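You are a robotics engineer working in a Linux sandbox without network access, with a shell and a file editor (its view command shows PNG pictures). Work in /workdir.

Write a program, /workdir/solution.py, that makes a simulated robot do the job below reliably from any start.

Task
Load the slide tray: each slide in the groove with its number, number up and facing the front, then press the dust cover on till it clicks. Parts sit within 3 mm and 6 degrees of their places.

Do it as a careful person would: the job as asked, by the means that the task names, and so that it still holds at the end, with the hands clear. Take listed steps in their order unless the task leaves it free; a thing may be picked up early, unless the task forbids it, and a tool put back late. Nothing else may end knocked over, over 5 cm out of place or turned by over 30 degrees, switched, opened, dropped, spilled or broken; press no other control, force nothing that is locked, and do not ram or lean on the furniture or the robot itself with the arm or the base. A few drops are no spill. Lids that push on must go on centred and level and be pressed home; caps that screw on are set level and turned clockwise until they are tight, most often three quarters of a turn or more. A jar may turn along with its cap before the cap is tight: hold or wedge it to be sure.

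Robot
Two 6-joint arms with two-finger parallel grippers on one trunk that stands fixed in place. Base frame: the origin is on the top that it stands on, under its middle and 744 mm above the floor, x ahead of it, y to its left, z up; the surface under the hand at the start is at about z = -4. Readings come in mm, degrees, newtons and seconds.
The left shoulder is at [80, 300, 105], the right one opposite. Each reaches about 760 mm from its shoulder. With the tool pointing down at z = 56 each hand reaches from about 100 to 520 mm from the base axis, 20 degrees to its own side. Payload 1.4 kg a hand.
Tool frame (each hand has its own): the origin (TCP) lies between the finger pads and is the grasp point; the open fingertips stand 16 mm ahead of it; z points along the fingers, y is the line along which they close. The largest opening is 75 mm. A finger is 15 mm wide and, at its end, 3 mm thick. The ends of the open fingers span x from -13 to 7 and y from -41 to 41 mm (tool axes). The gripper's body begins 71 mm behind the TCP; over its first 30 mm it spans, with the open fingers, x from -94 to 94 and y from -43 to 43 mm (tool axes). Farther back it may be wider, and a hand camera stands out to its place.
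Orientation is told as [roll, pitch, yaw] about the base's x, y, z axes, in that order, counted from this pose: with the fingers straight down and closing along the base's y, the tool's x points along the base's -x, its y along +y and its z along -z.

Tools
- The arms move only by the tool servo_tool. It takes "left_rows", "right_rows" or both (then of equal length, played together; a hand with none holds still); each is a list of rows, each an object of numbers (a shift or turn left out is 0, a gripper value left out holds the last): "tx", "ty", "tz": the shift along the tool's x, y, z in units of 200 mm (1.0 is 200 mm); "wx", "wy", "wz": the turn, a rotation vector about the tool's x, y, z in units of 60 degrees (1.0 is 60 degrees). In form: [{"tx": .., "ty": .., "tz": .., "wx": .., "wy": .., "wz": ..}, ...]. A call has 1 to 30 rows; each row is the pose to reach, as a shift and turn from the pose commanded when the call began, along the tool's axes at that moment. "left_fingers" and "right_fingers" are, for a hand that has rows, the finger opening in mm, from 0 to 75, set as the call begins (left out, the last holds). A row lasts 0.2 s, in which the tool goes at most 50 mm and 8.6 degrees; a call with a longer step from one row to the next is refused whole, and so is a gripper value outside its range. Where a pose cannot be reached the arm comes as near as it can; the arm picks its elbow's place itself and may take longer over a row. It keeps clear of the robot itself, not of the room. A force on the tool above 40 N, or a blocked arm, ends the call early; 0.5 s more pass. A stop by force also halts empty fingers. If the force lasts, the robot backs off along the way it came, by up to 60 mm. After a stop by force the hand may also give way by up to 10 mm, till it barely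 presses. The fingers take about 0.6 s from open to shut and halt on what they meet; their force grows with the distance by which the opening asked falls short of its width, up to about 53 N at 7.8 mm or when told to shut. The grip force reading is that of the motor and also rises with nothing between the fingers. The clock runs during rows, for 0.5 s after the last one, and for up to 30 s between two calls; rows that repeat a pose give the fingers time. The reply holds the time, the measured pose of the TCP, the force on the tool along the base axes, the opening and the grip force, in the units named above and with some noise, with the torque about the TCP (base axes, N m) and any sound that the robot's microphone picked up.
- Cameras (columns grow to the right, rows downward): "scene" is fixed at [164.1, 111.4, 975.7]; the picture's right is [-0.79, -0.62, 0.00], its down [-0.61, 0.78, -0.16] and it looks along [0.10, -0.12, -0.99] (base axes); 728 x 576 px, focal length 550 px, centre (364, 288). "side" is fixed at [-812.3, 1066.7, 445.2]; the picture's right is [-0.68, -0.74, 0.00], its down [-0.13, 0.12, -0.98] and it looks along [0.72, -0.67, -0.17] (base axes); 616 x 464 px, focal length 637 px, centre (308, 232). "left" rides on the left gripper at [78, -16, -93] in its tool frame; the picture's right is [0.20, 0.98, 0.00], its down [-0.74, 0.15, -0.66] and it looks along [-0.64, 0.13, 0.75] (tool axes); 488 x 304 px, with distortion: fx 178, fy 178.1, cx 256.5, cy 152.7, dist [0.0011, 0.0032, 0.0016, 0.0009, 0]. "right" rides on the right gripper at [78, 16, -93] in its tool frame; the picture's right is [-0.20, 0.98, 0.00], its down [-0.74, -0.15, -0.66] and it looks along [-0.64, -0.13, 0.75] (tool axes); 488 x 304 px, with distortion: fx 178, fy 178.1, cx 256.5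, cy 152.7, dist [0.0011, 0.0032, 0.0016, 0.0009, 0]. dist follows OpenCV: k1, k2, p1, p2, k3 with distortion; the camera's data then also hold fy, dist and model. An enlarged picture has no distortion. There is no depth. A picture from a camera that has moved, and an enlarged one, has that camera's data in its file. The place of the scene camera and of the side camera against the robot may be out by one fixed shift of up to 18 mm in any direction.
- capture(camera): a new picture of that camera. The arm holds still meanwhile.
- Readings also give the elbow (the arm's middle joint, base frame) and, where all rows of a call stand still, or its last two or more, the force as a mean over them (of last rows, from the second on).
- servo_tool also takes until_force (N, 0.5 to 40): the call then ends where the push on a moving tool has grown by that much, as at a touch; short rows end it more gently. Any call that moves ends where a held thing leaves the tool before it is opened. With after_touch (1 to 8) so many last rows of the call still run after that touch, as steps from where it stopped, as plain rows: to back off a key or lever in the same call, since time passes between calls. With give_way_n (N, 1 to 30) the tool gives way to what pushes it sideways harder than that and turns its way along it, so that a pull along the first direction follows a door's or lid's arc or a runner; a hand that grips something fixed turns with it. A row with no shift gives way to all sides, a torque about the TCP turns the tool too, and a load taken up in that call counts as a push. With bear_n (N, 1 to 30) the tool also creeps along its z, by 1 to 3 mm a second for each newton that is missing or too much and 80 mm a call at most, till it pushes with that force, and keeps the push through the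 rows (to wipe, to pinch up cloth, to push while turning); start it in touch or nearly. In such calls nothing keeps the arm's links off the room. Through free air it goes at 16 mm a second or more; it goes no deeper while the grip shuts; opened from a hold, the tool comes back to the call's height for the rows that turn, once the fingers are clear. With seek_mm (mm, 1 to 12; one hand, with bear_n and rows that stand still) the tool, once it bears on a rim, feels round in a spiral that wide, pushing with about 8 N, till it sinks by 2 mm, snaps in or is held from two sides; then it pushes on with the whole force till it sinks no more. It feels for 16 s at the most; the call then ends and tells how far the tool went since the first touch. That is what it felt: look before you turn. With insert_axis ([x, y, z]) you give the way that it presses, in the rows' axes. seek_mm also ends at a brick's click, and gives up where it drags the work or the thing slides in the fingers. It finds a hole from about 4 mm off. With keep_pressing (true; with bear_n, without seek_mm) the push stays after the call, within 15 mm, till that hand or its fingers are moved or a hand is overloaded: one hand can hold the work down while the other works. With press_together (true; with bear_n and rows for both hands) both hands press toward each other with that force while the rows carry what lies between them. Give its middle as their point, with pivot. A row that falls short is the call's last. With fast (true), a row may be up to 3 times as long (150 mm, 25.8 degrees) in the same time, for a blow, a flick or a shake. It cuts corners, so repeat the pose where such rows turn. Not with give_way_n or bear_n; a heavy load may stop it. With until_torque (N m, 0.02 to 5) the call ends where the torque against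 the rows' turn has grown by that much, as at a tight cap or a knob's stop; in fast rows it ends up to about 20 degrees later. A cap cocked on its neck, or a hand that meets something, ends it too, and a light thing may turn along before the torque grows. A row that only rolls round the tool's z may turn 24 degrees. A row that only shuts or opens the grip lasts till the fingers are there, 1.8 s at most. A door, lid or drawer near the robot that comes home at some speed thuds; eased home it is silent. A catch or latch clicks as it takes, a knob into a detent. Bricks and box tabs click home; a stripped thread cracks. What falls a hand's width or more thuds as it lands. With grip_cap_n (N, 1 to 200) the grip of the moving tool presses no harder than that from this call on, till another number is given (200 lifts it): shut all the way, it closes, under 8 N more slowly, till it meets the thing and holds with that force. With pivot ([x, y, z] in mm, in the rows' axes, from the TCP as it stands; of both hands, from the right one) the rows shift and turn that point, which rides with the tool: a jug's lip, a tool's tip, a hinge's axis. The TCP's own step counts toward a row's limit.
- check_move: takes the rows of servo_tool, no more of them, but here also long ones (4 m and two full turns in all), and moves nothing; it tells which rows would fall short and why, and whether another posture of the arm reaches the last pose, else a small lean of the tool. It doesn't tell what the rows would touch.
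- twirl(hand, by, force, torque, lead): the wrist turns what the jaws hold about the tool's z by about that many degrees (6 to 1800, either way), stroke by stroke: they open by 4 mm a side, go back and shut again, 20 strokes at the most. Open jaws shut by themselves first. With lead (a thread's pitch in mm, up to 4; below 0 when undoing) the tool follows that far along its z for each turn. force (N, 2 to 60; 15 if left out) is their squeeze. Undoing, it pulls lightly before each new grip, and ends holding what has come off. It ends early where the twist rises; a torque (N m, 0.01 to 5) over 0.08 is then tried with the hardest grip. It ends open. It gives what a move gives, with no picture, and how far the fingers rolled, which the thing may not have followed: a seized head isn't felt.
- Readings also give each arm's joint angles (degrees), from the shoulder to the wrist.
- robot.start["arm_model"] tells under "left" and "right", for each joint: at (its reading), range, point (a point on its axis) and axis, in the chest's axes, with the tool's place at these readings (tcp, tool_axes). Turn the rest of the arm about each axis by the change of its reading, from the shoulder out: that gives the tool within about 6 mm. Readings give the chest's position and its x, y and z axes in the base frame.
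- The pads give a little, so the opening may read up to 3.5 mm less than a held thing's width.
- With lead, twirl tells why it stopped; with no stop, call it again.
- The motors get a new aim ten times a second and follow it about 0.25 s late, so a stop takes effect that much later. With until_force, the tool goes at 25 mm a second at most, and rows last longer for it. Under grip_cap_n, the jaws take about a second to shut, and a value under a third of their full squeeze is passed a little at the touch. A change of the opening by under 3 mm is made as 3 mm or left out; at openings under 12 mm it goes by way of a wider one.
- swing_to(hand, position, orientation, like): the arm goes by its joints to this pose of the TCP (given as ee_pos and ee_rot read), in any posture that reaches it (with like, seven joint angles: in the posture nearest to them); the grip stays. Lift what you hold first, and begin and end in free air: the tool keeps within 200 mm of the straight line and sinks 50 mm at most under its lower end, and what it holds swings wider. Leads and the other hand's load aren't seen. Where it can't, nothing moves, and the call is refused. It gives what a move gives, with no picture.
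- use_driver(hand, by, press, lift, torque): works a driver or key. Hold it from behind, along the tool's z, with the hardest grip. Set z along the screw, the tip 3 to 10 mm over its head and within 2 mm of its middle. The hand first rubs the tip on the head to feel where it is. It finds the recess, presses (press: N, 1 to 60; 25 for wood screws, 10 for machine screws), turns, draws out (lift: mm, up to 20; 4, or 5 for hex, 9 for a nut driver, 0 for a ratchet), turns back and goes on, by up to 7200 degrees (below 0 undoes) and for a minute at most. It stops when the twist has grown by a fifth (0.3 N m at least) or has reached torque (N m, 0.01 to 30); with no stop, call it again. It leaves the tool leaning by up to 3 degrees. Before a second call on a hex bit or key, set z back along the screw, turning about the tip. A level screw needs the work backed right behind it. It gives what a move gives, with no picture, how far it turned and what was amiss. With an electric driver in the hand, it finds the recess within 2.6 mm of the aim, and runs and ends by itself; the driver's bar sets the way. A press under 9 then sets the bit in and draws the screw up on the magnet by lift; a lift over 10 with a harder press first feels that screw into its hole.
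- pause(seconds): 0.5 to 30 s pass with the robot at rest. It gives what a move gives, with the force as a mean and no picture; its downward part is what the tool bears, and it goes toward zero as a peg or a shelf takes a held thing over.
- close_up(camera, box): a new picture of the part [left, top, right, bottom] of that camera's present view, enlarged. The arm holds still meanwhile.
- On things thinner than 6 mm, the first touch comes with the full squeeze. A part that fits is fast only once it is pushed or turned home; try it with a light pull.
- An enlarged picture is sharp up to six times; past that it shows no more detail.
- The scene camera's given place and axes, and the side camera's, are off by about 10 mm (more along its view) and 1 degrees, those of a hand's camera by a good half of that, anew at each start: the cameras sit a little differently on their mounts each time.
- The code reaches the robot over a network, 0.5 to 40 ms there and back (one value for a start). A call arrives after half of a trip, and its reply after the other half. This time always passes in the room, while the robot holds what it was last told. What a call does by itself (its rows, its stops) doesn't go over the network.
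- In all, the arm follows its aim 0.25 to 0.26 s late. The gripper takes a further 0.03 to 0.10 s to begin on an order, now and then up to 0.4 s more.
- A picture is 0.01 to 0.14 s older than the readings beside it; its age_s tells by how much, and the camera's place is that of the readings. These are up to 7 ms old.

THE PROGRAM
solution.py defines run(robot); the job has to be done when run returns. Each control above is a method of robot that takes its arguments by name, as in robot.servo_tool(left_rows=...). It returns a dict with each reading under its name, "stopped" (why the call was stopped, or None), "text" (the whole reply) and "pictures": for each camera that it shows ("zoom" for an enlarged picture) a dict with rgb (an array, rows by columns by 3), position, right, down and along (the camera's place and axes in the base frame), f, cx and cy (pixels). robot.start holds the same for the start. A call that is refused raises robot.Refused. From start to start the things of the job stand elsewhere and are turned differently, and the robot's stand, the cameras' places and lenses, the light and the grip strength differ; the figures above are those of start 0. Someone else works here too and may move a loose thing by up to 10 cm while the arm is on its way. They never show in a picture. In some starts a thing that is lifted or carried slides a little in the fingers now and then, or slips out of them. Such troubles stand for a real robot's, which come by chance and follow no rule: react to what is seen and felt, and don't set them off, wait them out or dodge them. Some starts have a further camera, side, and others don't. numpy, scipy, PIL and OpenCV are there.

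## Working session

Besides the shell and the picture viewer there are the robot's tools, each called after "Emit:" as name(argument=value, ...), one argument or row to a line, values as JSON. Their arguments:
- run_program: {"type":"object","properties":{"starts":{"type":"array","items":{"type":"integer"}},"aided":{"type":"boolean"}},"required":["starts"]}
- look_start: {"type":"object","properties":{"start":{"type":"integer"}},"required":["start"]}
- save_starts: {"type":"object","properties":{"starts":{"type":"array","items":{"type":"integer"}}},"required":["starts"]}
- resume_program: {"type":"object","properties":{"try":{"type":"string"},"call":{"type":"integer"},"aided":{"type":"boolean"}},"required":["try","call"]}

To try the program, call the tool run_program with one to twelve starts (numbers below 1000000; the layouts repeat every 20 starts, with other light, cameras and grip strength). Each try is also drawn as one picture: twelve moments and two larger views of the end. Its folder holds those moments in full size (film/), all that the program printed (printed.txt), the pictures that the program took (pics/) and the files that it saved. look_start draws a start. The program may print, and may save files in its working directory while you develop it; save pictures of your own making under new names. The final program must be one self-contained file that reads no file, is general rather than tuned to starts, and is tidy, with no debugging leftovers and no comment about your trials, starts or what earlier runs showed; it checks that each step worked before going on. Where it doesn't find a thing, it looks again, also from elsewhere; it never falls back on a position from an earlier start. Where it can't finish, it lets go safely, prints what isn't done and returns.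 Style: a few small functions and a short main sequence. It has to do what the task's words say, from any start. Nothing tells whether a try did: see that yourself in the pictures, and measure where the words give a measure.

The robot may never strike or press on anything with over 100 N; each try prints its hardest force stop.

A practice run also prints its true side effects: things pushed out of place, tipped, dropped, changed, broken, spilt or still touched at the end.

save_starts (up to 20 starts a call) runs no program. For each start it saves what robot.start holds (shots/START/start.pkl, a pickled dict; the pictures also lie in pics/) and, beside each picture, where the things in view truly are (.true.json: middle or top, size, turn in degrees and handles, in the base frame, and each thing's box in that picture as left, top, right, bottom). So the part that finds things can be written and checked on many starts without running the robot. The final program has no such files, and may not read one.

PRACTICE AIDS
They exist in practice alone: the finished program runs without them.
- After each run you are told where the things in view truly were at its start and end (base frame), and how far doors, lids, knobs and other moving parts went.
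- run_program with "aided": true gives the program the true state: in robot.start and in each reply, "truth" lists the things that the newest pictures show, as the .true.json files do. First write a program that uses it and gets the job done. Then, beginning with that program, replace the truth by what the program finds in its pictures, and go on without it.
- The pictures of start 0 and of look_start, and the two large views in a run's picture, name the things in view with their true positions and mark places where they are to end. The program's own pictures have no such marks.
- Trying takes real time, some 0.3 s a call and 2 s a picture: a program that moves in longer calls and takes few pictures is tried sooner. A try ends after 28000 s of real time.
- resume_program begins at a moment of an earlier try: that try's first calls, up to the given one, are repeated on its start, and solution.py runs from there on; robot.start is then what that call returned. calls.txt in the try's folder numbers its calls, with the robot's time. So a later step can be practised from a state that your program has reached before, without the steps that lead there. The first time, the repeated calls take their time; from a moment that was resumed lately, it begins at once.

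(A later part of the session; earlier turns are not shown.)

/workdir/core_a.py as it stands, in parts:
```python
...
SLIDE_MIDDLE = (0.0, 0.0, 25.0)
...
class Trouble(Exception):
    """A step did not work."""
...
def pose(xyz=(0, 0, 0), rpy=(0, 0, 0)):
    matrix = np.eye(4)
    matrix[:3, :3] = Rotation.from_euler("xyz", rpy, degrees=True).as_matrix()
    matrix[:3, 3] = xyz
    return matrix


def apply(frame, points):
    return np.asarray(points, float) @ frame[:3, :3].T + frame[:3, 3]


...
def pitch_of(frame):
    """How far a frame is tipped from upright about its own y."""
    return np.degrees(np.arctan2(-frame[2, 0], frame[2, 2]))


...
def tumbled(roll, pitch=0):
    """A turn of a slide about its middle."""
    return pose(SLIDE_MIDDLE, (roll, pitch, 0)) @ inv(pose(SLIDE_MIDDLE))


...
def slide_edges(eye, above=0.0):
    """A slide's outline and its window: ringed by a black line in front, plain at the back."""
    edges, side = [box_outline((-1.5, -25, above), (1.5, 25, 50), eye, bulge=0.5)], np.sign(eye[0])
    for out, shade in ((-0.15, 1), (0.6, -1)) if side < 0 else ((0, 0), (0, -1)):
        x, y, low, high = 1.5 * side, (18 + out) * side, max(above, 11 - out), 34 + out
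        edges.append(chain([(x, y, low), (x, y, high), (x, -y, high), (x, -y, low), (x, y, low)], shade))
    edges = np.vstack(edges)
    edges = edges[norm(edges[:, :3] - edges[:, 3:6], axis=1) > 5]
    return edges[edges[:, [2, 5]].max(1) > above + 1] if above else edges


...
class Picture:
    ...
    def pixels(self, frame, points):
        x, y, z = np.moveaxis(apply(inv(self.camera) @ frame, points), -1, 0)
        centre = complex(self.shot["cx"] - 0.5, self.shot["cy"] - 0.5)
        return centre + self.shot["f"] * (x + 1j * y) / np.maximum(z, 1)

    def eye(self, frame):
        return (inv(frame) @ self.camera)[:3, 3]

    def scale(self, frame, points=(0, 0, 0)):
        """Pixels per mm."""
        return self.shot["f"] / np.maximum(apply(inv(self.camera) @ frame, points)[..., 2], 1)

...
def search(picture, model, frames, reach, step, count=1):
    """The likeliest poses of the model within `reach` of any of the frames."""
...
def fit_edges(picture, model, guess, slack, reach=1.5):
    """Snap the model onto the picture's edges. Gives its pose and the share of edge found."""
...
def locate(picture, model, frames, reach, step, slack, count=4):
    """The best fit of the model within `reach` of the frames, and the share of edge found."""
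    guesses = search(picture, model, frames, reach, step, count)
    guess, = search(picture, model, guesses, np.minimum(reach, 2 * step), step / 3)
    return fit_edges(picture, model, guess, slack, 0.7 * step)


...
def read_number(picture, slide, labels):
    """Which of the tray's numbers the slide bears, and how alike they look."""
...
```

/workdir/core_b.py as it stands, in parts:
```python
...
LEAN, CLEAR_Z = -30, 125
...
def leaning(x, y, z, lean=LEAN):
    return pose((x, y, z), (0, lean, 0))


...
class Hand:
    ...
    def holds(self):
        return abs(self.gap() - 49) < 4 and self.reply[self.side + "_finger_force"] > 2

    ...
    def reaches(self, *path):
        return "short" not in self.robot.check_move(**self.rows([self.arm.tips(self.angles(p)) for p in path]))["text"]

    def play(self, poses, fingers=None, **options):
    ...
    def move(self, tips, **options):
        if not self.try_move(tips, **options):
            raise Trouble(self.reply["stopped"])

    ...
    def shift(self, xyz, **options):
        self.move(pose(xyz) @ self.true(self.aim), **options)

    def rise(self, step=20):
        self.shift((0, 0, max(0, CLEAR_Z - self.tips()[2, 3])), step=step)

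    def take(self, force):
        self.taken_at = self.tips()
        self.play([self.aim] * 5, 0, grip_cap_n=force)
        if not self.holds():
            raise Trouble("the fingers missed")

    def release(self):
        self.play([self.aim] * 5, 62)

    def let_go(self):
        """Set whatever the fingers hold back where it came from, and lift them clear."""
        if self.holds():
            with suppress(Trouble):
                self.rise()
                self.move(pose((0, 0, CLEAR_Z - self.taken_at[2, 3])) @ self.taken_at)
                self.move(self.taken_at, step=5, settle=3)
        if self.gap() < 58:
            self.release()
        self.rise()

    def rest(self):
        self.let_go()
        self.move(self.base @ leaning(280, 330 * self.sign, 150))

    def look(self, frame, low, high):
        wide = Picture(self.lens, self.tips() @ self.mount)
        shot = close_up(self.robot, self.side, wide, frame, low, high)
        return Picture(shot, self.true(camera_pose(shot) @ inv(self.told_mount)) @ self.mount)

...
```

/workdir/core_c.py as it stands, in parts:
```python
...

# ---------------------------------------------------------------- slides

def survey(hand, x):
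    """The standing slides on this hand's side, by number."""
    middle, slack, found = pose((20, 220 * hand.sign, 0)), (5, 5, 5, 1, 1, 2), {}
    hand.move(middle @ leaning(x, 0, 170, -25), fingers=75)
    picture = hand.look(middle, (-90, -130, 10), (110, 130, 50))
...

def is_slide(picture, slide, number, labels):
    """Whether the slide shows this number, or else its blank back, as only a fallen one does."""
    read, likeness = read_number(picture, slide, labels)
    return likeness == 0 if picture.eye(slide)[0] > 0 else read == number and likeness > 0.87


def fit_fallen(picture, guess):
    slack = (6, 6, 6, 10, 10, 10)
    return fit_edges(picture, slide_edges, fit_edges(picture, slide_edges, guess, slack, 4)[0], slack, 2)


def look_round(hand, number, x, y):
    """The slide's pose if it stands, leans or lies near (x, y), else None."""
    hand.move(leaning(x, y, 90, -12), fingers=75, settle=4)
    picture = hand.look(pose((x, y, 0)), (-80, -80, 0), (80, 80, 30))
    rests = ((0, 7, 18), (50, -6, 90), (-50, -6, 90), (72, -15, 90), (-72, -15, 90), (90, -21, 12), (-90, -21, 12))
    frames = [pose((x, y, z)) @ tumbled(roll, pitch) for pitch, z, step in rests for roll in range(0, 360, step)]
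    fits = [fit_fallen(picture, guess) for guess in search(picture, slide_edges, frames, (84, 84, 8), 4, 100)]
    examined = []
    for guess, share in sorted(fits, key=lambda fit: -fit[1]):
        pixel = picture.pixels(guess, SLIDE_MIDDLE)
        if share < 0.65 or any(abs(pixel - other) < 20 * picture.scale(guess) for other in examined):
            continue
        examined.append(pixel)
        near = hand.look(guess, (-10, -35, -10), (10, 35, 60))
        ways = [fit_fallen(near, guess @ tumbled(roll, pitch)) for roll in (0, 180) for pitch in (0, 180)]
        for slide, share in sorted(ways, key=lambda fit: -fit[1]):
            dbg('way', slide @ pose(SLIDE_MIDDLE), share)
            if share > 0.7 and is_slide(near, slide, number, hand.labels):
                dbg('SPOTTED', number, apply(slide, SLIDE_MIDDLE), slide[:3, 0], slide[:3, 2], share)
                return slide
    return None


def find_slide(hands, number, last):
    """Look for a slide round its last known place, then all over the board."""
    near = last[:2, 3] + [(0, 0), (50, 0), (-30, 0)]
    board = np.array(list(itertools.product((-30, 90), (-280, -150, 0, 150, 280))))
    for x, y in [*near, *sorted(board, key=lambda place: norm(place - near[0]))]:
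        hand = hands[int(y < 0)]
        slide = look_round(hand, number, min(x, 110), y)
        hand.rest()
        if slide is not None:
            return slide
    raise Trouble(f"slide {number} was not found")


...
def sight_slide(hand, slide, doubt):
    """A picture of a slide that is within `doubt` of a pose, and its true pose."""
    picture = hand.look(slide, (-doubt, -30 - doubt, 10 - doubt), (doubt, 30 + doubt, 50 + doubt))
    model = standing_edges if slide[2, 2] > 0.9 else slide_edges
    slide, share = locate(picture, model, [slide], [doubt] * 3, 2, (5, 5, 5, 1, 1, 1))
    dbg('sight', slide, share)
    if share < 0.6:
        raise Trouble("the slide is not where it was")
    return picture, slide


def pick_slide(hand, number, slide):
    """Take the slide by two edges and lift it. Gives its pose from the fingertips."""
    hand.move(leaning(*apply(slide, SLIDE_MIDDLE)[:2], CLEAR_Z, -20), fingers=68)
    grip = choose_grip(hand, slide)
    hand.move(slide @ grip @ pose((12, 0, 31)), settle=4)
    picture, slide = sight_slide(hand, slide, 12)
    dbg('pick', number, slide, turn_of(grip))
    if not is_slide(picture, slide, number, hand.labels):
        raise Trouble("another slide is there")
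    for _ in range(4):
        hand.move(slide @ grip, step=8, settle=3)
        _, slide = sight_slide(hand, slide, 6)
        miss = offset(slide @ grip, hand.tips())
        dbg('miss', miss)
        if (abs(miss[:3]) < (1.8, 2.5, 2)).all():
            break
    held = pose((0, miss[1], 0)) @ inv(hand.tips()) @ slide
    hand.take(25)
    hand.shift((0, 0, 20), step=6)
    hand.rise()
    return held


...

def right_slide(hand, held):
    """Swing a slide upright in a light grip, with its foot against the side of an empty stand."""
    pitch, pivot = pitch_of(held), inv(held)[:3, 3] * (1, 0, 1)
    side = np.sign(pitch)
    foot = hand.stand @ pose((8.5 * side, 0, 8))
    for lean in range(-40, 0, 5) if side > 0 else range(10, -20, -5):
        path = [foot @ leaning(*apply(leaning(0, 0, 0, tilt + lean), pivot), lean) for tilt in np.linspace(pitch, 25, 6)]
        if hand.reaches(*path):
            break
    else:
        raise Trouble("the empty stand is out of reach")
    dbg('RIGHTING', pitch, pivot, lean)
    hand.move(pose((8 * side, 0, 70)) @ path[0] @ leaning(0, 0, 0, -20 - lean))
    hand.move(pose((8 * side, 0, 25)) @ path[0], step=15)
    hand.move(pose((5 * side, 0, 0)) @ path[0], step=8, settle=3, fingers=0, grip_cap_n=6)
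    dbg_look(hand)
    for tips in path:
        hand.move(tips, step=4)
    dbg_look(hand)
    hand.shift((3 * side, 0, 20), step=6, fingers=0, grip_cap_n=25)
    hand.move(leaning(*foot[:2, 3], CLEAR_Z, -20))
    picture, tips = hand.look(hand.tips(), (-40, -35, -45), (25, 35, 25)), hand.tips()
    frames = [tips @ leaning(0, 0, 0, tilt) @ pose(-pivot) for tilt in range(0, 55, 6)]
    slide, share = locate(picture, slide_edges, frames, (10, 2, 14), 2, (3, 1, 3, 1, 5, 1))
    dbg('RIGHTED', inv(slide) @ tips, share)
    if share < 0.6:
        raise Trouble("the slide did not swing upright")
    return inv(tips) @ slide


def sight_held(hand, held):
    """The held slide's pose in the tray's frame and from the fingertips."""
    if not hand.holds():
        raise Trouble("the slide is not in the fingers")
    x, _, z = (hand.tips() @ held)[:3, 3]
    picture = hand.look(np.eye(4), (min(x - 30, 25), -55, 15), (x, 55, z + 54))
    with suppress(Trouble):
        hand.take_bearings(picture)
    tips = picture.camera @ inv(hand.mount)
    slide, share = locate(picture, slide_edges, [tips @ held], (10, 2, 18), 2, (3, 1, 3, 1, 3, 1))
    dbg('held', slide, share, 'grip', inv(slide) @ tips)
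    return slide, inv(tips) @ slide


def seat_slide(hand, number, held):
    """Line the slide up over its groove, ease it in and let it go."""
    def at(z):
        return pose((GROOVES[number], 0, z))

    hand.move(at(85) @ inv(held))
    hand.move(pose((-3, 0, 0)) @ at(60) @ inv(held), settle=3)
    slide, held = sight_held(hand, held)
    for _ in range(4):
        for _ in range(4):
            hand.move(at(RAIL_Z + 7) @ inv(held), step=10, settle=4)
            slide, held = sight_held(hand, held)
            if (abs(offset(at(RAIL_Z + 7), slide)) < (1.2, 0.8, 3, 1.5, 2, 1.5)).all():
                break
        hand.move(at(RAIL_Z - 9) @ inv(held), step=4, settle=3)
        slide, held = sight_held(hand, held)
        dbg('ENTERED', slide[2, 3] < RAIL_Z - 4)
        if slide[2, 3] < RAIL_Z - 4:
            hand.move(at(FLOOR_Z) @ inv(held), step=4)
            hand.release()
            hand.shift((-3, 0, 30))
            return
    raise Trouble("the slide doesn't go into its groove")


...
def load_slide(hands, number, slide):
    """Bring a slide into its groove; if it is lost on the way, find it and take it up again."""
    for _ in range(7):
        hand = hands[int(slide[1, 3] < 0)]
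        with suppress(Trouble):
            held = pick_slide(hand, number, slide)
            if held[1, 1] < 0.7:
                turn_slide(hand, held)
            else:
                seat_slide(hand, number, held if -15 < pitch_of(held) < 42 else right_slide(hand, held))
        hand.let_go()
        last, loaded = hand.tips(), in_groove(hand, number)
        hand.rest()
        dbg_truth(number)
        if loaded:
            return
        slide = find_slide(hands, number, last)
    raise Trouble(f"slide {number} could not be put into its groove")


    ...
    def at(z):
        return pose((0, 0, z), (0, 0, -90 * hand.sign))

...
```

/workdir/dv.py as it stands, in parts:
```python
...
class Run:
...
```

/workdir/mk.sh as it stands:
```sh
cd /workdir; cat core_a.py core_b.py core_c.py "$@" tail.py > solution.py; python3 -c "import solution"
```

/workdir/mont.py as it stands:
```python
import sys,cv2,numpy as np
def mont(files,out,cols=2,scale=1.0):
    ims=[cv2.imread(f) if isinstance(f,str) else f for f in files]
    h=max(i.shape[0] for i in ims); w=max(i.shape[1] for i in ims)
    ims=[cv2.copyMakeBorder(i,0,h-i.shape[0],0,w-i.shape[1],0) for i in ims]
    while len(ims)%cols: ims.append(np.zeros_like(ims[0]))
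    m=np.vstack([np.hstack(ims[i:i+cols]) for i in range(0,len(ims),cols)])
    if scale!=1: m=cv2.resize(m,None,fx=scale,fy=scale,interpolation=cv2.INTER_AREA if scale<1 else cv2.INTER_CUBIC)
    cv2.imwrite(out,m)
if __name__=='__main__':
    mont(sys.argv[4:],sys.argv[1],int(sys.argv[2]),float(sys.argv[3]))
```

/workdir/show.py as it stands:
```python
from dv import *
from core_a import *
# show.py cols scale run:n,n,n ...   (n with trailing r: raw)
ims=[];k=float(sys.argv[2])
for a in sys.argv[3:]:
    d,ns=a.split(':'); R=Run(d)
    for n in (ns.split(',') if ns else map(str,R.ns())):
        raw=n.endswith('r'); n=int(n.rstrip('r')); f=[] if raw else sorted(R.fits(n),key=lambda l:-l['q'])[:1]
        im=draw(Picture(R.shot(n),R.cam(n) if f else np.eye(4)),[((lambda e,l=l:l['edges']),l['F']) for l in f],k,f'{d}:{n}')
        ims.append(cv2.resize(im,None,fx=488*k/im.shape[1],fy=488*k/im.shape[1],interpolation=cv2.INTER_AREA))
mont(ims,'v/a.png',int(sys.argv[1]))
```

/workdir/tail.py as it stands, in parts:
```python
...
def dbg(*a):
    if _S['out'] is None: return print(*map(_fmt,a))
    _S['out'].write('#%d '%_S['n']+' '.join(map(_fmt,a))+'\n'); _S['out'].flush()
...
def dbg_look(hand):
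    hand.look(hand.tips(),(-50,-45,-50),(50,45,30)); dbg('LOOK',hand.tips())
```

View /workdir/v/a.png

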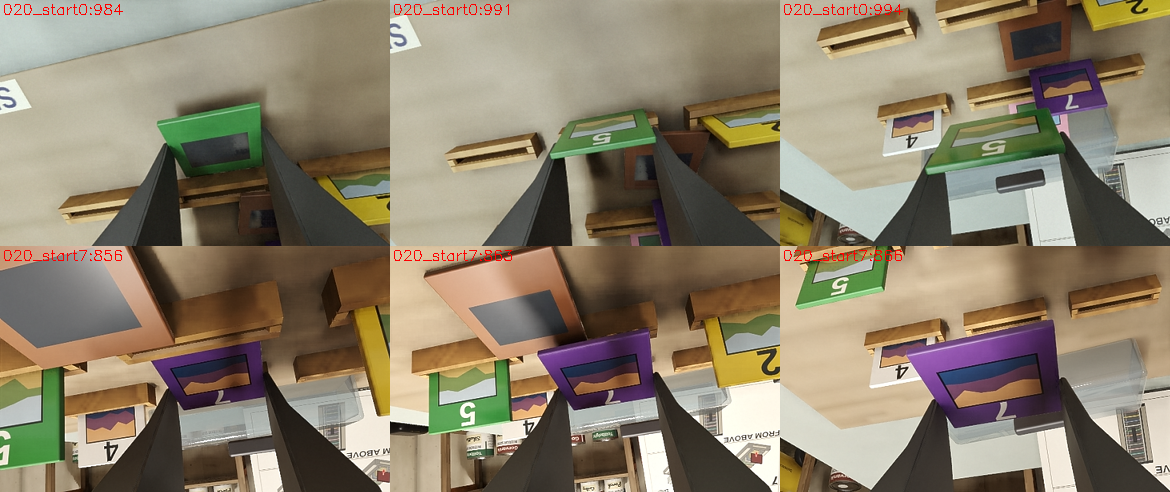

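```bash
cd /workdir && python3 - <<'EOF'
from dv import *
for d,ns in (('020_start0',(257,307,398,929)),('020_start7',(88,1373,2066,1517))):
    R=Run(d); a=R.ns()
    for n in ns: print(d,n,[m for m in a if n-4<=m<=n])
EOF
python3 show.py 3 0.85 '020_start0:257,305r,306,398,928' '020_start7:86r,87,1372r,1516'
```

```text
020_start0 257 [257]
020_start0 307 [305, 306, 307]
020_start0 398 [398]
020_start0 929 [926, 928]
020_start7 88 [86, 87, 88]
020_start7 1373 [1372, 1373]
020_start7 2066 [2064, 2065, 2066]
020_start7 1517 [1514, 1516]
```

View /workdir/v/a.png

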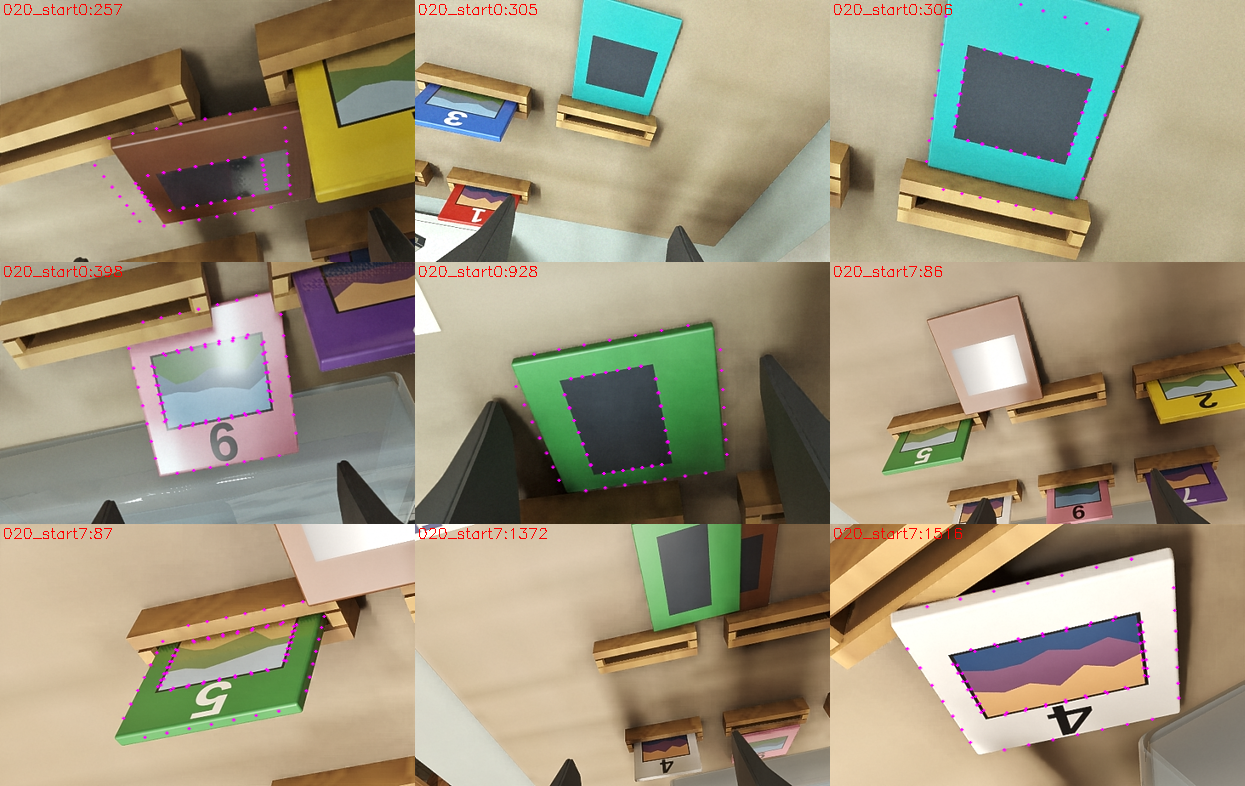

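```bash
cd /workdir && python3 - <<'EOF'
a=open('core_a.py').read()
a=a.replace("if side < 0 else ((0, 0), (0, -1)):","if side < 0 else [(0, 0)]:")
open('core_a.py','w').write(a)
b=open('core_b.py').read()
i=b.index('    def release('); j=b.index('    def rest(')
b=b[:i]+'''    def release(self):
        self.play([self.aim] * 5, 68)
        self.taken_at = None

    def let_go(self):
        """Set whatever the fingers hold back where it came from, and lift them clear."""
        if self.taken_at is not None:
            with suppress(Trouble):
                if self.holds():
                    self.rise()
                    self.move(pose((0, 0, CLEAR_Z - self.taken_at[2, 3])) @ self.taken_at)
                    self.move(self.taken_at, step=5, settle=3)
            self.release()
        self.rise()

'''+b[j:]
open('core_b.py','w').write(b)
c=open('core_c.py').read()
i=c.index('def is_slide('); j=c.index('def find_slide(')
c=c[:i]+'''def is_slide(picture, slide, number, labels):
    """Whether the slide shows this number, or else lies on its face, as only a fallen one does."""
    read, likeness = read_number(picture, slide, labels)
    if picture.eye(slide)[0] > 0:
        return likeness == 0 and slide[2, 0] > 0.5
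    return read == number and likeness > 0.8


def fit_fallen(picture, guesses):
    """The good fits of a slide in any attitude, best first. One seen edge-on doesn't count."""
    fits = []
    for slide in guesses:
        for reach in (4, 2):
            slide, share = fit_edges(picture, slide_edges, slide, (6, 6, 6, 10, 10, 10), reach)
        if share > 0.7 and abs(picture.eye(slide)[0]) > 0.3 * norm(picture.eye(slide)):
            fits.append((share, slide))
    dbg('fits', *sorted((share for share, _ in fits), reverse=True)[:8])
    return [slide for _, slide in sorted(fits, key=lambda fit: -fit[0])]


def look_round(hand, number, x, y):
    """The slide's pose if it stands, leans or lies near (x, y), else None."""
    hand.move(leaning(min(x - 25, 90), y, 100, -5), fingers=75, settle=4)
    picture = hand.look(pose((x, y, 0)), (-80, -80, 0), (80, 80, 30))
    frames = [pose((x, y, z)) @ tumbled(roll, pitch) for pitch, z, step in RESTS for roll in range(0, 360, step)]
    frames = frames[:1] + [f for f in frames if abs(picture.eye(f)[0]) > 0.3 * norm(picture.eye(f))]
    examined = []
    for guess in fit_fallen(picture, search(picture, slide_edges, frames, (84, 84, 8), 4, 100)):
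        pixel = picture.pixels(guess, SLIDE_MIDDLE)
        if any(abs(pixel - other) < 20 * picture.scale(guess) for other in examined):
            continue
        examined.append(pixel)
        near = hand.look(guess, (-10, -35, -10), (10, 35, 60))
        for slide in fit_fallen(near, [guess @ tumbled(roll, pitch) for roll in (0, 180) for pitch in (0, 180)]):
            if is_slide(near, slide, number, hand.labels):
                dbg('SPOTTED', number, apply(slide, SLIDE_MIDDLE), slide[:3, 0], slide[:3, 2])
                return slide
    return None


'''+c[j:]
c=c.replace('''# ---------------------------------------------------------------- slides
''','''# ---------------------------------------------------------------- slides

# How a fallen slide may rest: its pitch, the rise of its middle, and the step between its turns in its plane.
RESTS = ((0, 7, 18), (50, -6, 90), (-50, -6, 90), (72, -15, 90), (-72, -15, 90), (90, -21, 12), (-90, -21, 12))

''')
c=c.replace('''    model = standing_edges if slide[2, 2] > 0.9 else slide_edges
    slide, share = locate(picture, model, [slide], [doubt] * 3, 2, (5, 5, 5, 1, 1, 1))
    dbg('sight', slide, share)
    if share < 0.6:''','''    model, turn = (standing_edges, 1) if slide[2, 2] > 0.9 else (slide_edges, 3)
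    slide, share = locate(picture, model, [slide], [doubt] * 3, 2, (5, 5, 5, turn, turn, turn))
    dbg('sight', slide, share)
    if share < 0.55:''')
c=c.replace("    hand.take(25)\n","    hand.take(25 if hangs_upright(held) else 9)\n")
c=c.replace('''def pick_slide(''','''def hangs_upright(held):
    return held[1, 1] > 0.7 and -8 < pitch_of(held) < 42


def pick_slide(''')
i=c.index('def right_slide('); j=c.index('def sight_held')
c=c[:i]+'''def swing_slide(hand, held):
    """Swing a lightly held slide upright in the fingers, with its foot against the side of an empty stand."""
    pitch, pivot = pitch_of(held), inv(held)[:3, 3] * (1, 0, 1)
    side = np.sign(pitch)
    foot = hand.stand @ pose((8.5 * side, 0, 6))
    for lean in range(-45, 0, 5) if side > 0 else range(5, -20, -5):
        arc = [foot @ leaning(*apply(leaning(0, 0, 0, p + lean), pivot), lean) for p in np.linspace(pitch, 28, 6)]
        if hand.reaches(*(pose((-14 * side, 0, 0)) @ tips for tips in arc)):
            break
    else:
        raise Trouble("the empty stand is out of reach")
    dbg('RIGHTING', pitch, pivot, lean)
    hand.move(leaning(*arc[0][:2, 3], CLEAR_Z, -20))
    hand.move(pose((8 * side, 0, 25)) @ arc[0], step=15)
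    hand.move(pose((5 * side, 0, 0)) @ arc[0], step=8, settle=3)
    dbg_look(hand)
    for tips in arc:
        hand.move(pose((-14 * side, 0, 0)) @ tips, step=4)
    dbg_look(hand)
    hand.move(pose((3 * side, 0, 0)) @ hand.tips(), step=6)
    hand.shift((0, 0, 25), step=8)
    hand.move(leaning(*foot[:2, 3], CLEAR_Z, -20))


def right_slide(hand, held):
    """Make a slide that was picked up lying hang upright. Gives its pose from the fingertips."""
    for _ in range(4):
        if hangs_upright(held):
            return held
        swing_slide(hand, held)
        picture, tips = hand.look(hand.tips(), (-40, -35, -45), (25, 35, 25)), hand.tips()
        frames = [tips @ leaning(0, 0, 0, pitch) @ pose((0, 0, -30)) for pitch in range(-18, 110, 6)]
        slide, share = locate(picture, slide_edges, frames, (14, 2, 14), 2, (3, 1, 3, 2, 5, 2))
        held = inv(tips) @ slide
        dbg('RIGHTED', inv(held), share)
        if share < 0.7:
            break
    raise Trouble("the slide did not swing upright")


'''+c[j:]
c=c.replace("seat_slide(hand, number, held if -15 < pitch_of(held) < 42 else right_slide(hand, held))","seat_slide(hand, number, right_slide(hand, held))")
c=c.replace("    hand.move(at(85) @ inv(held))\n    hand.move(pose((-3","    hand.move(at(85) @ inv(held), fingers=0, grip_cap_n=25)\n    hand.move(pose((-3")
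open('core_c.py','w').write(c)
EOF
cat > x.py <<'EOF'

# dev: release some slides once during the lift
_pick,_load,_done=pick_slide,load_slide,{}
def pick_slide(hand,number,slide):
    if 'rng' not in _done:
        _done['rng']=np.random.default_rng(int(abs(hand.base[0,3])*100)); _done['drop']=set(_done['rng'].choice(np.arange(1,12),4,replace=False).tolist())
    rng=_done['rng']; _done[number]=_done.get(number,0)+1
    if _done[number]>5: raise KeyboardInterrupt
    held=_pick(hand,number,slide)
    if number in _done['drop']:
        _done['drop'].discard(number)
        hand.move(slide @ pose((*rng.uniform(-5, 5, 2), rng.uniform(40, 70))) @ inv(held))
        hand.shift((rng.uniform(-6, 6), 0, 30), fingers=54, step=15)
        raise Trouble('DEV DROP %d'%number)
    return held
def load_slide(hands,number,slide):
    try: _load(hands,number,slide); dbg('RESULT',number,'ok')
    except (Trouble,KeyboardInterrupt):
        dbg('RESULT',number,'FAIL'); raise Trouble('dev stop')
def close_tray(hands): pass
EOF
cat > rs.py <<'EOF'
import re,sys,glob,numpy as np
for f in sorted(glob.glob('runs/'+sys.argv[1]+'/dbg.txt')):
    print('==',f.split('/')[1]); out=[]; T=None
    for l in open(f):
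        n=l.split()[0]; v=[np.array(x.split(),float) for x in re.findall(r'\[([-\d. ]+)\]',l)]
        if 'TRUTH' in l: T=v[0]; out.append('T(%d,%d,%d)y%dt%d'%(*T,*map(float,l.split()[-2:])))
        elif 'SPOTTED' in l:
            if T is None or np.linalg.norm(v[0]-T)>12: out.append(n+' FALSE%s'%v[0].astype(int))
        elif 'RIGHTING' in l: out.append('R%d/%s'%(float(l.split()[2]),l.split()[-1]))
        elif 'RIGHTED' in l: out.append(n+'->%d(%d,%d)q%s'%(-v[0][4],v[0][0],v[0][2],l.split()[-1]))
        elif 'TROUBLE' in l and 'DEV' not in l: out.append(n+' '+('LEFT' if 'left the tool' in l else l.strip()[-22:]))
        elif 'out of reach' in l: out.append('short')
        elif 'RESULT' in l:
            if len(out)>1: print(*l.split()[2:],*out)
            out=[]
    if len(out)>1: print(*out)
EOF
sh mk.sh x.py
```

```text
(no output)
```

Emit:
run_program(
  starts=[0,1,3,7,8,12],
  aided=true,
)

```text
start 0: the program ran to its end; ended at 530 s after 314 calls; force stops 0; side effects: none; picture: runs/021_start0/film.png
truly, at the start (base frame, mm): red slide middle [425.0, 223.0, 29.0], turned -88.0 degrees; yellow slide middle [274.0, -124.0, 29.0], turned -88.0 degrees; blue slide middle [350.0, 220.0, 29.0], turned -88.0 degrees; white slide middle [356.0, -280.0, 29.0], turned -88.0 degrees; green slide middle [281.0, -284.0, 29.0], turned -88.0 degrees; orange slide middle [353.0, 140.0, 29.0], turned -88.0 degrees; purple slide middle [349.0, -121.0, 29.0], turned -88.0 degrees; grey slide middle [428.0, 143.0, 29.0], turned -88.0 degrees; pink slide middle [352.0, -201.0, 29.0], turned -88.0 degrees; teal slide middle [347.0, 300.0, 29.0], turned -88.0 degrees; brown slide middle [277.0, -204.0, 29.0], turned -88.0 degrees;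 dust cover middle [432.0, -197.0, 32.0], turned 2.0 degrees; slide tray middle [324.0, 8.0, 19.0], turned -88.0 degrees; slide tray board middle [324.0, 8.0, 7.0], turned -88.0 degrees; slide tray leaflet middle [590.0, 18.0, 128.0], turned -89.0 degrees; juice pan middle [273.0, 342.0, -230.0], turned -88.0 degrees
truly, at the end (base frame, mm): red slide middle [425.0, 223.0, 29.0], turned -88.0 degrees; yellow slide middle [274.0, -124.0, 29.0], turned -88.0 degrees; blue slide middle [350.0, 220.0, 29.0], turned -88.0 degrees; white slide middle [356.0, -281.0, 29.0], turned -88.0 degrees; green slide middle [281.0, -284.0, 29.0], turned -88.0 degrees; orange slide middle [353.0, 140.0, 29.0], turned -88.0 degrees; purple slide middle [312.0, -203.0, 5.0], turned -88.0 degrees; grey slide middle [356.0, 10.0, 34.0], turned -87.0 degrees; pink slide middle [372.0, 11.0, 34.0], turned -88.0 degrees; teal slide middle [387.0, 11.0, 34.0], turned -88.0 degrees; brown slide middle [404.0, 12.0, 34.0], turned -88.0 degrees; dust cover middle [435.0, -197.0, 32.0], turned 1.0 degrees; slide tray middle [324.0, 9.0, 19.0], turned -88.0 degrees; slide tray board middle [324.0, 8.0, 7.0], turned -88.0 degrees; strainer sleeve middle [160.0, 217.0, -197.0], turned -88.0 degrees; juice pan middle [273.0, 342.0, -230.0], turned -88.0 degrees
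Not done: dev stop. Slides not loaded: [1, 2, 3, 4, 5, 6, 7]. The cover is not clicked on.

start 1: the program ran to its end; ended at 556 s after 317 calls; force stops 0; side effects: none; picture: runs/021_start1/film.png
truly, at the start (base frame, mm): red slide middle [484.0, 142.0, 24.0], turned -94.0 degrees; yellow slide middle [298.0, -187.0, 24.0], turned -94.0 degrees; blue slide middle [410.0, 147.0, 24.0], turned -94.0 degrees; white slide middle [362.0, -351.0, 24.0], turned -94.0 degrees; green slide middle [287.0, -346.0, 24.0], turned -94.0 degrees; orange slide middle [404.0, 67.0, 24.0], turned -94.0 degrees; purple slide middle [373.0, -192.0, 24.0], turned -94.0 degrees; grey slide middle [479.0, 62.0, 24.0], turned -94.0 degrees; pink slide middle [367.0, -271.0, 24.0], turned -94.0 degrees; teal slide middle [415.0, 227.0, 24.0], turned -94.0 degrees; brown slide middle [293.0, -267.0, 24.0], turned -94.0 degrees; dust cover middle [447.0, -277.0, 27.0], turned -4.0 degrees; slide tray middle [361.0, -61.0, 14.0], turned -94.0 degrees; slide tray board middle [361.0, -61.0, 2.0], turned -94.0 degrees; slide tray leaflet middle [630.0, -78.0, 124.0], turned -96.0 degrees
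truly, at the end (base frame, mm): red slide middle [484.0, 142.0, 24.0], turned -94.0 degrees; yellow slide middle [298.0, -187.0, 24.0], turned -94.0 degrees; blue slide middle [410.0, 147.0, 24.0], turned -94.0 degrees; white slide middle [362.0, -351.0, 24.0], turned -94.0 degrees; green slide middle [287.0, -346.0, 24.0], turned -94.0 degrees; orange slide middle [404.0, 67.0, 24.0], turned -94.0 degrees; purple slide middle [333.0, -209.0, 1.0], turned -94.0 degrees; grey slide middle [393.0, -61.0, 29.0], turned -93.0 degrees; pink slide middle [408.0, -63.0, 29.0], turned -94.0 degrees; teal slide middle [424.0, -63.0, 29.0], turned -94.0 degrees; brown slide middle [441.0, -66.0, 29.0], turned -93.0 degrees; dust cover middle [447.0, -277.0, 27.0], turned -4.0 degrees; slide tray middle [361.0, -60.0, 14.0], turned -94.0 degrees; slide tray board middle [361.0, -60.0, 2.0], turned -94.0 degrees
Not done: dev stop. Slides not loaded: [1, 2, 3, 4, 5, 6, 7]. The cover is not clicked on.

start 3: the program ran to its end; ended at 508 s after 357 calls; force stops 0; side effects: none; picture: runs/021_start3/film.png
truly, at the start (base frame, mm): red slide middle [477.0, 169.0, 23.0], turned -96.0 degrees; yellow slide middle [278.0, -152.0, 23.0], turned -96.0 degrees; blue slide middle [403.0, 177.0, 23.0], turned -96.0 degrees; white slide middle [337.0, -319.0, 23.0], turned -96.0 degrees; green slide middle [262.0, -312.0, 23.0], turned -96.0 degrees; orange slide middle [394.0, 97.0, 23.0], turned -96.0 degrees; purple slide middle [353.0, -160.0, 23.0], turned -96.0 degrees; grey slide middle [469.0, 89.0, 23.0], turned -96.0 degrees; pink slide middle [345.0, -240.0, 23.0], turned -96.0 degrees; teal slide middle [411.0, 256.0, 23.0], turned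 -96.0 degrees; brown slide middle [270.0, -232.0, 23.0], turned -96.0 degrees; dust cover middle [424.0, -248.0, 26.0], turned -6.0 degrees; slide tray middle [346.0, -29.0, 14.0], turned -96.0 degrees; slide tray board middle [346.0, -29.0, 1.0], turned -96.0 degrees; slide tray leaflet middle [607.0, -39.0, 123.0], turned -97.0 degrees
truly, at the end (base frame, mm): red slide middle [478.0, 169.0, 23.0], turned -96.0 degrees; yellow slide middle [279.0, -152.0, 23.0], turned -96.0 degrees; blue slide middle [403.0, 177.0, 23.0], turned -96.0 degrees; white slide middle [337.0, -319.0, 23.0], turned -96.0 degrees; green slide middle [262.0, -312.0, 23.0], turned -96.0 degrees; orange slide middle [395.0, 97.0, 23.0], turned -96.0 degrees; purple slide middle [353.0, -160.0, 23.0], turned -96.0 degrees; grey slide middle [469.0, 89.0, 23.0], turned -96.0 degrees; pink slide middle [345.0, -240.0, 23.0], turned -96.0 degrees; teal slide middle [411.0, 256.0, 23.0], turned -96.0 degrees; brown slide middle [208.0, -216.0, 0.0], turned -97.0 degrees; dust cover middle [425.0, -248.0, 26.0], turned -6.0 degrees; slide tray middle [347.0, -29.0, 14.0], turned -96.0 degrees; slide tray board middle [347.0, -29.0, 1.0], turned -96.0 degrees; slide tray leaflet middle [607.0, -39.0, 123.0], turned -97.0 degrees
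Not done: dev stop. Slides not loaded: [1, 2, 3, 4, 5, 6, 7, 8, 9, 10, 11]. The cover is not clicked on.

start 7: the program ran to its end; ended at 397 s after 236 calls; force stops 0; side effects: none; picture: runs/021_start7/film.png
truly, at the start (base frame, mm): red slide middle [477.0, 197.0, 24.0], turned -92.0 degrees; yellow slide middle [297.0, -135.0, 24.0], turned -92.0 degrees; blue slide middle [402.0, 200.0, 24.0], turned -92.0 degrees; white slide middle [366.0, -299.0, 24.0], turned -92.0 degrees; green slide middle [291.0, -295.0, 24.0], turned -92.0 degrees; orange slide middle [398.0, 120.0, 24.0], turned -92.0 degrees; purple slide middle [372.0, -139.0, 24.0], turned -92.0 degrees; grey slide middle [473.0, 117.0, 24.0], turned -92.0 degrees; pink slide middle [369.0, -219.0, 24.0], turned -92.0 degrees; teal slide middle [405.0, 280.0, 24.0], turned -92.0 degrees; brown slide middle [294.0, -215.0, 24.0], turned -92.0 degrees; dust cover middle [449.0, -222.0, 27.0], turned -2.0 degrees; slide tray middle [358.0, -8.0, 15.0], turned -92.0 degrees; slide tray board middle [358.0, -8.0, 2.0], turned -92.0 degrees; slide tray leaflet middle [632.0, -13.0, 124.0], turned -93.0 degrees
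truly, at the end (base frame, mm): red slide middle [477.0, 197.0, 24.0], turned -92.0 degrees; yellow slide middle [297.0, -135.0, 24.0], turned -92.0 degrees; blue slide middle [402.0, 200.0, 24.0], turned -92.0 degrees; white slide middle [366.0, -298.0, 24.0], turned -92.0 degrees; green slide middle [291.0, -295.0, 24.0], turned -92.0 degrees; orange slide middle [398.0, 121.0, 24.0], turned -92.0 degrees; purple slide middle [372.0, -139.0, 24.0], turned -92.0 degrees; grey slide middle [443.0, 117.0, 8.0], turned -93.0 degrees; pink slide middle [405.0, -9.0, 29.0], turned -92.0 degrees; teal slide middle [421.0, -10.0, 29.0], turned -92.0 degrees; brown slide middle [437.0, -11.0, 29.0], turned -92.0 degrees; dust cover middle [449.0, -222.0, 27.0], turned -2.0 degrees; slide tray middle [357.0, -7.0, 15.0], turned -92.0 degrees; slide tray board middle [358.0, -8.0, 2.0], turned -92.0 degrees
Not done: dev stop. Slides not loaded: [1, 2, 3, 4, 5, 6, 7, 8]. The cover is not clicked on.

start 8: the program ran to its end; ended at 447 s after 266 calls; force stops 0; side effects: none; picture: runs/021_start8/film.png
truly, at the start (base frame, mm): red slide middle [462.0, 226.0, 27.0], turned -84.0 degrees; yellow slide middle [334.0, -129.0, 27.0], turned -84.0 degrees; blue slide middle [387.0, 218.0, 27.0], turned -84.0 degrees; white slide middle [425.0, -281.0, 27.0], turned -84.0 degrees; green slide middle [351.0, -288.0, 27.0], turned -84.0 degrees; orange slide middle [396.0, 139.0, 27.0], turned -84.0 degrees; purple slide middle [408.0, -121.0, 27.0], turned -84.0 degrees; grey slide middle [470.0, 147.0, 27.0], turned -84.0 degrees; pink slide middle [417.0, -201.0, 27.0], turned -84.0 degrees; teal slide middle [379.0, 298.0, 27.0], turned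 -84.0 degrees; brown slide middle [342.0, -209.0, 27.0], turned -84.0 degrees; dust cover middle [496.0, -193.0, 30.0], turned 6.0 degrees; slide tray middle [375.0, 6.0, 18.0], turned -84.0 degrees; slide tray board middle [375.0, 6.0, 5.0], turned -84.0 degrees; slide tray leaflet middle [649.0, 32.0, 127.0], turned -84.0 degrees
truly, at the end (base frame, mm): red slide middle [462.0, 226.0, 27.0], turned -84.0 degrees; yellow slide middle [334.0, -129.0, 27.0], turned -84.0 degrees; blue slide middle [387.0, 218.0, 27.0], turned -84.0 degrees; white slide middle [425.0, -281.0, 27.0], turned -84.0 degrees; green slide middle [351.0, -288.0, 27.0], turned -84.0 degrees; orange slide middle [396.0, 139.0, 27.0], turned -84.0 degrees; purple slide middle [408.0, -121.0, 27.0], turned -84.0 degrees; grey slide middle [470.0, 147.0, 27.0], turned -84.0 degrees; pink slide middle [375.0, -204.0, 4.0], turned -84.0 degrees; teal slide middle [438.0, 12.0, 32.0], turned -84.0 degrees; brown slide middle [454.0, 14.0, 32.0], turned -85.0 degrees; dust cover middle [496.0, -193.0, 30.0], turned 6.0 degrees; slide tray middle [374.0, 6.0, 18.0], turned -84.0 degrees; slide tray board middle [375.0, 6.0, 5.0], turned -84.0 degrees
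Not done: dev stop. Slides not loaded: [1, 2, 3, 4, 5, 6, 7, 8, 9]. The cover is not clicked on.

start 12: the program ran to its end; ended at 520 s after 297 calls; force stops 0; side effects: none; picture: runs/021_start12/film.png
truly, at the start (base frame, mm): red slide middle [513.0, 197.0, 28.0], turned -95.0 degrees; yellow slide middle [319.0, -128.0, 28.0], turned -95.0 degrees; blue slide middle [438.0, 203.0, 28.0], turned -95.0 degrees; white slide middle [380.0, -294.0, 28.0], turned -95.0 degrees; green slide middle [305.0, -287.0, 28.0], turned -95.0 degrees; orange slide middle [431.0, 123.0, 28.0], turned -95.0 degrees; purple slide middle [394.0, -134.0, 28.0], turned -95.0 degrees; grey slide middle [506.0, 117.0, 28.0], turned -95.0 degrees; pink slide middle [387.0, -214.0, 28.0], turned -95.0 degrees; teal slide middle [445.0, 283.0, 28.0], turned -95.0 degrees; brown slide middle [312.0, -208.0, 28.0], turned -95.0 degrees; dust cover middle [467.0, -221.0, 31.0], turned -5.0 degrees; slide tray middle [385.0, -3.0, 19.0], turned -95.0 degrees; slide tray board middle [385.0, -3.0, 6.0], turned -95.0 degrees; slide tray leaflet middle [657.0, -55.0, 128.0], turned -95.0 degrees
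truly, at the end (base frame, mm): red slide middle [513.0, 197.0, 28.0], turned -95.0 degrees; yellow slide middle [319.0, -128.0, 28.0], turned -95.0 degrees; blue slide middle [438.0, 203.0, 28.0], turned -95.0 degrees; white slide middle [380.0, -294.0, 28.0], turned -95.0 degrees; green slide middle [305.0, -287.0, 28.0], turned -95.0 degrees; orange slide middle [431.0, 123.0, 28.0], turned -95.0 degrees; purple slide middle [358.0, -133.0, 5.0], turned -95.0 degrees; grey slide middle [417.0, -5.0, 33.0], turned -94.0 degrees; pink slide middle [433.0, -7.0, 33.0], turned -95.0 degrees; teal slide middle [448.0, -8.0, 33.0], turned -95.0 degrees; brown slide middle [465.0, -10.0, 33.0], turned -94.0 degrees; dust cover middle [467.0, -221.0, 31.0], turned -5.0 degrees; slide tray middle [385.0, -3.0, 19.0], turned -95.0 degrees; slide tray board middle [385.0, -3.0, 6.0], turned -95.0 degrees
Not done: dev stop. Slides not loaded: [1, 2, 3, 4, 5, 6, 7]. The cover is not clicked on.
```

```bash
cd /workdir; python3 rs.py '021*' | cut -c1-420
```

```text
== 021_start0
7 FAIL T(44,-150,9)y0t109 R126/-45 #200 LEFT T(-13,-211,1)y1t90 R107/-45 #233 LEFT T(-13,-210,1)y1t90 R108/-45 #266 LEFT T(-15,-208,1)y6t90 R107/-45 #299 LEFT T(-19,-211,1)y0t90
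== 021_start1
9 ok T(26,-214,39)y0t0 T(47,0,30)y0t0
8 ok T(108,125,30)y1t15 short short T(32,1,30)y1t0
7 FAIL T(-17,-150,2)y0t90 #261 de is not where it was T(-17,-150,2)y0t90 #275 de is not where it was T(-17,-150,2)y0t90 #289 de is not where it was T(-17,-150,2)y0t90 #303 de is not where it was T(-17,-150,2)y0t90
== 021_start12
10 ok T(37,289,39)y0t0 T(64,0,30)y0t0
7 FAIL T(-15,-131,2)y0t90 #217 another slide is there T(-15,-131,2)y0t90 #237 another slide is there T(-15,-131,2)y0t90 #257 de is not where it was T(-15,-131,2)y0t90 #277 de is not where it was T(-15,-131,2)y0t90
== 021_start3
11 FAIL T(-83,-209,9)y0t107 R-94/5 #114->82(14,18)q0.40 #114  did not swing upright T(-82,-209,9)y0t107 R-89/5 #160->-17(7,13)q0.56 #160  did not swing upright T(-86,-209,2)y0t90 R-70/5 #206->-1(6,31)q0.76 short short short short short short short short short short short short short short short short short short short short short short #249 n't go into its groove short T(-102,-204,2)y-1t90 R-69/5 #295->-3(6,32)q0.80 
== 021_start7
8 FAIL T(81,126,9)y-1t107 short #172 another slide is there T(81,126,9)y-1t107 #194 another slide is there T(81,126,9)y-1t107 #208 another slide is there T(81,126,9)y-1t107 #222 another slide is there T(81,126,9)y-1t107
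== 021_start8
9 FAIL T(20,-218,33)y0t66 T(-106,-83,2)y-21t90 R108/-45 #186 LEFT T(-17,-209,2)y-1t90 R108/-45 #218 LEFT T(-20,-209,2)y-1t90 R107/-45 #251 LEFT T(-21,-209,2)y0t90
```

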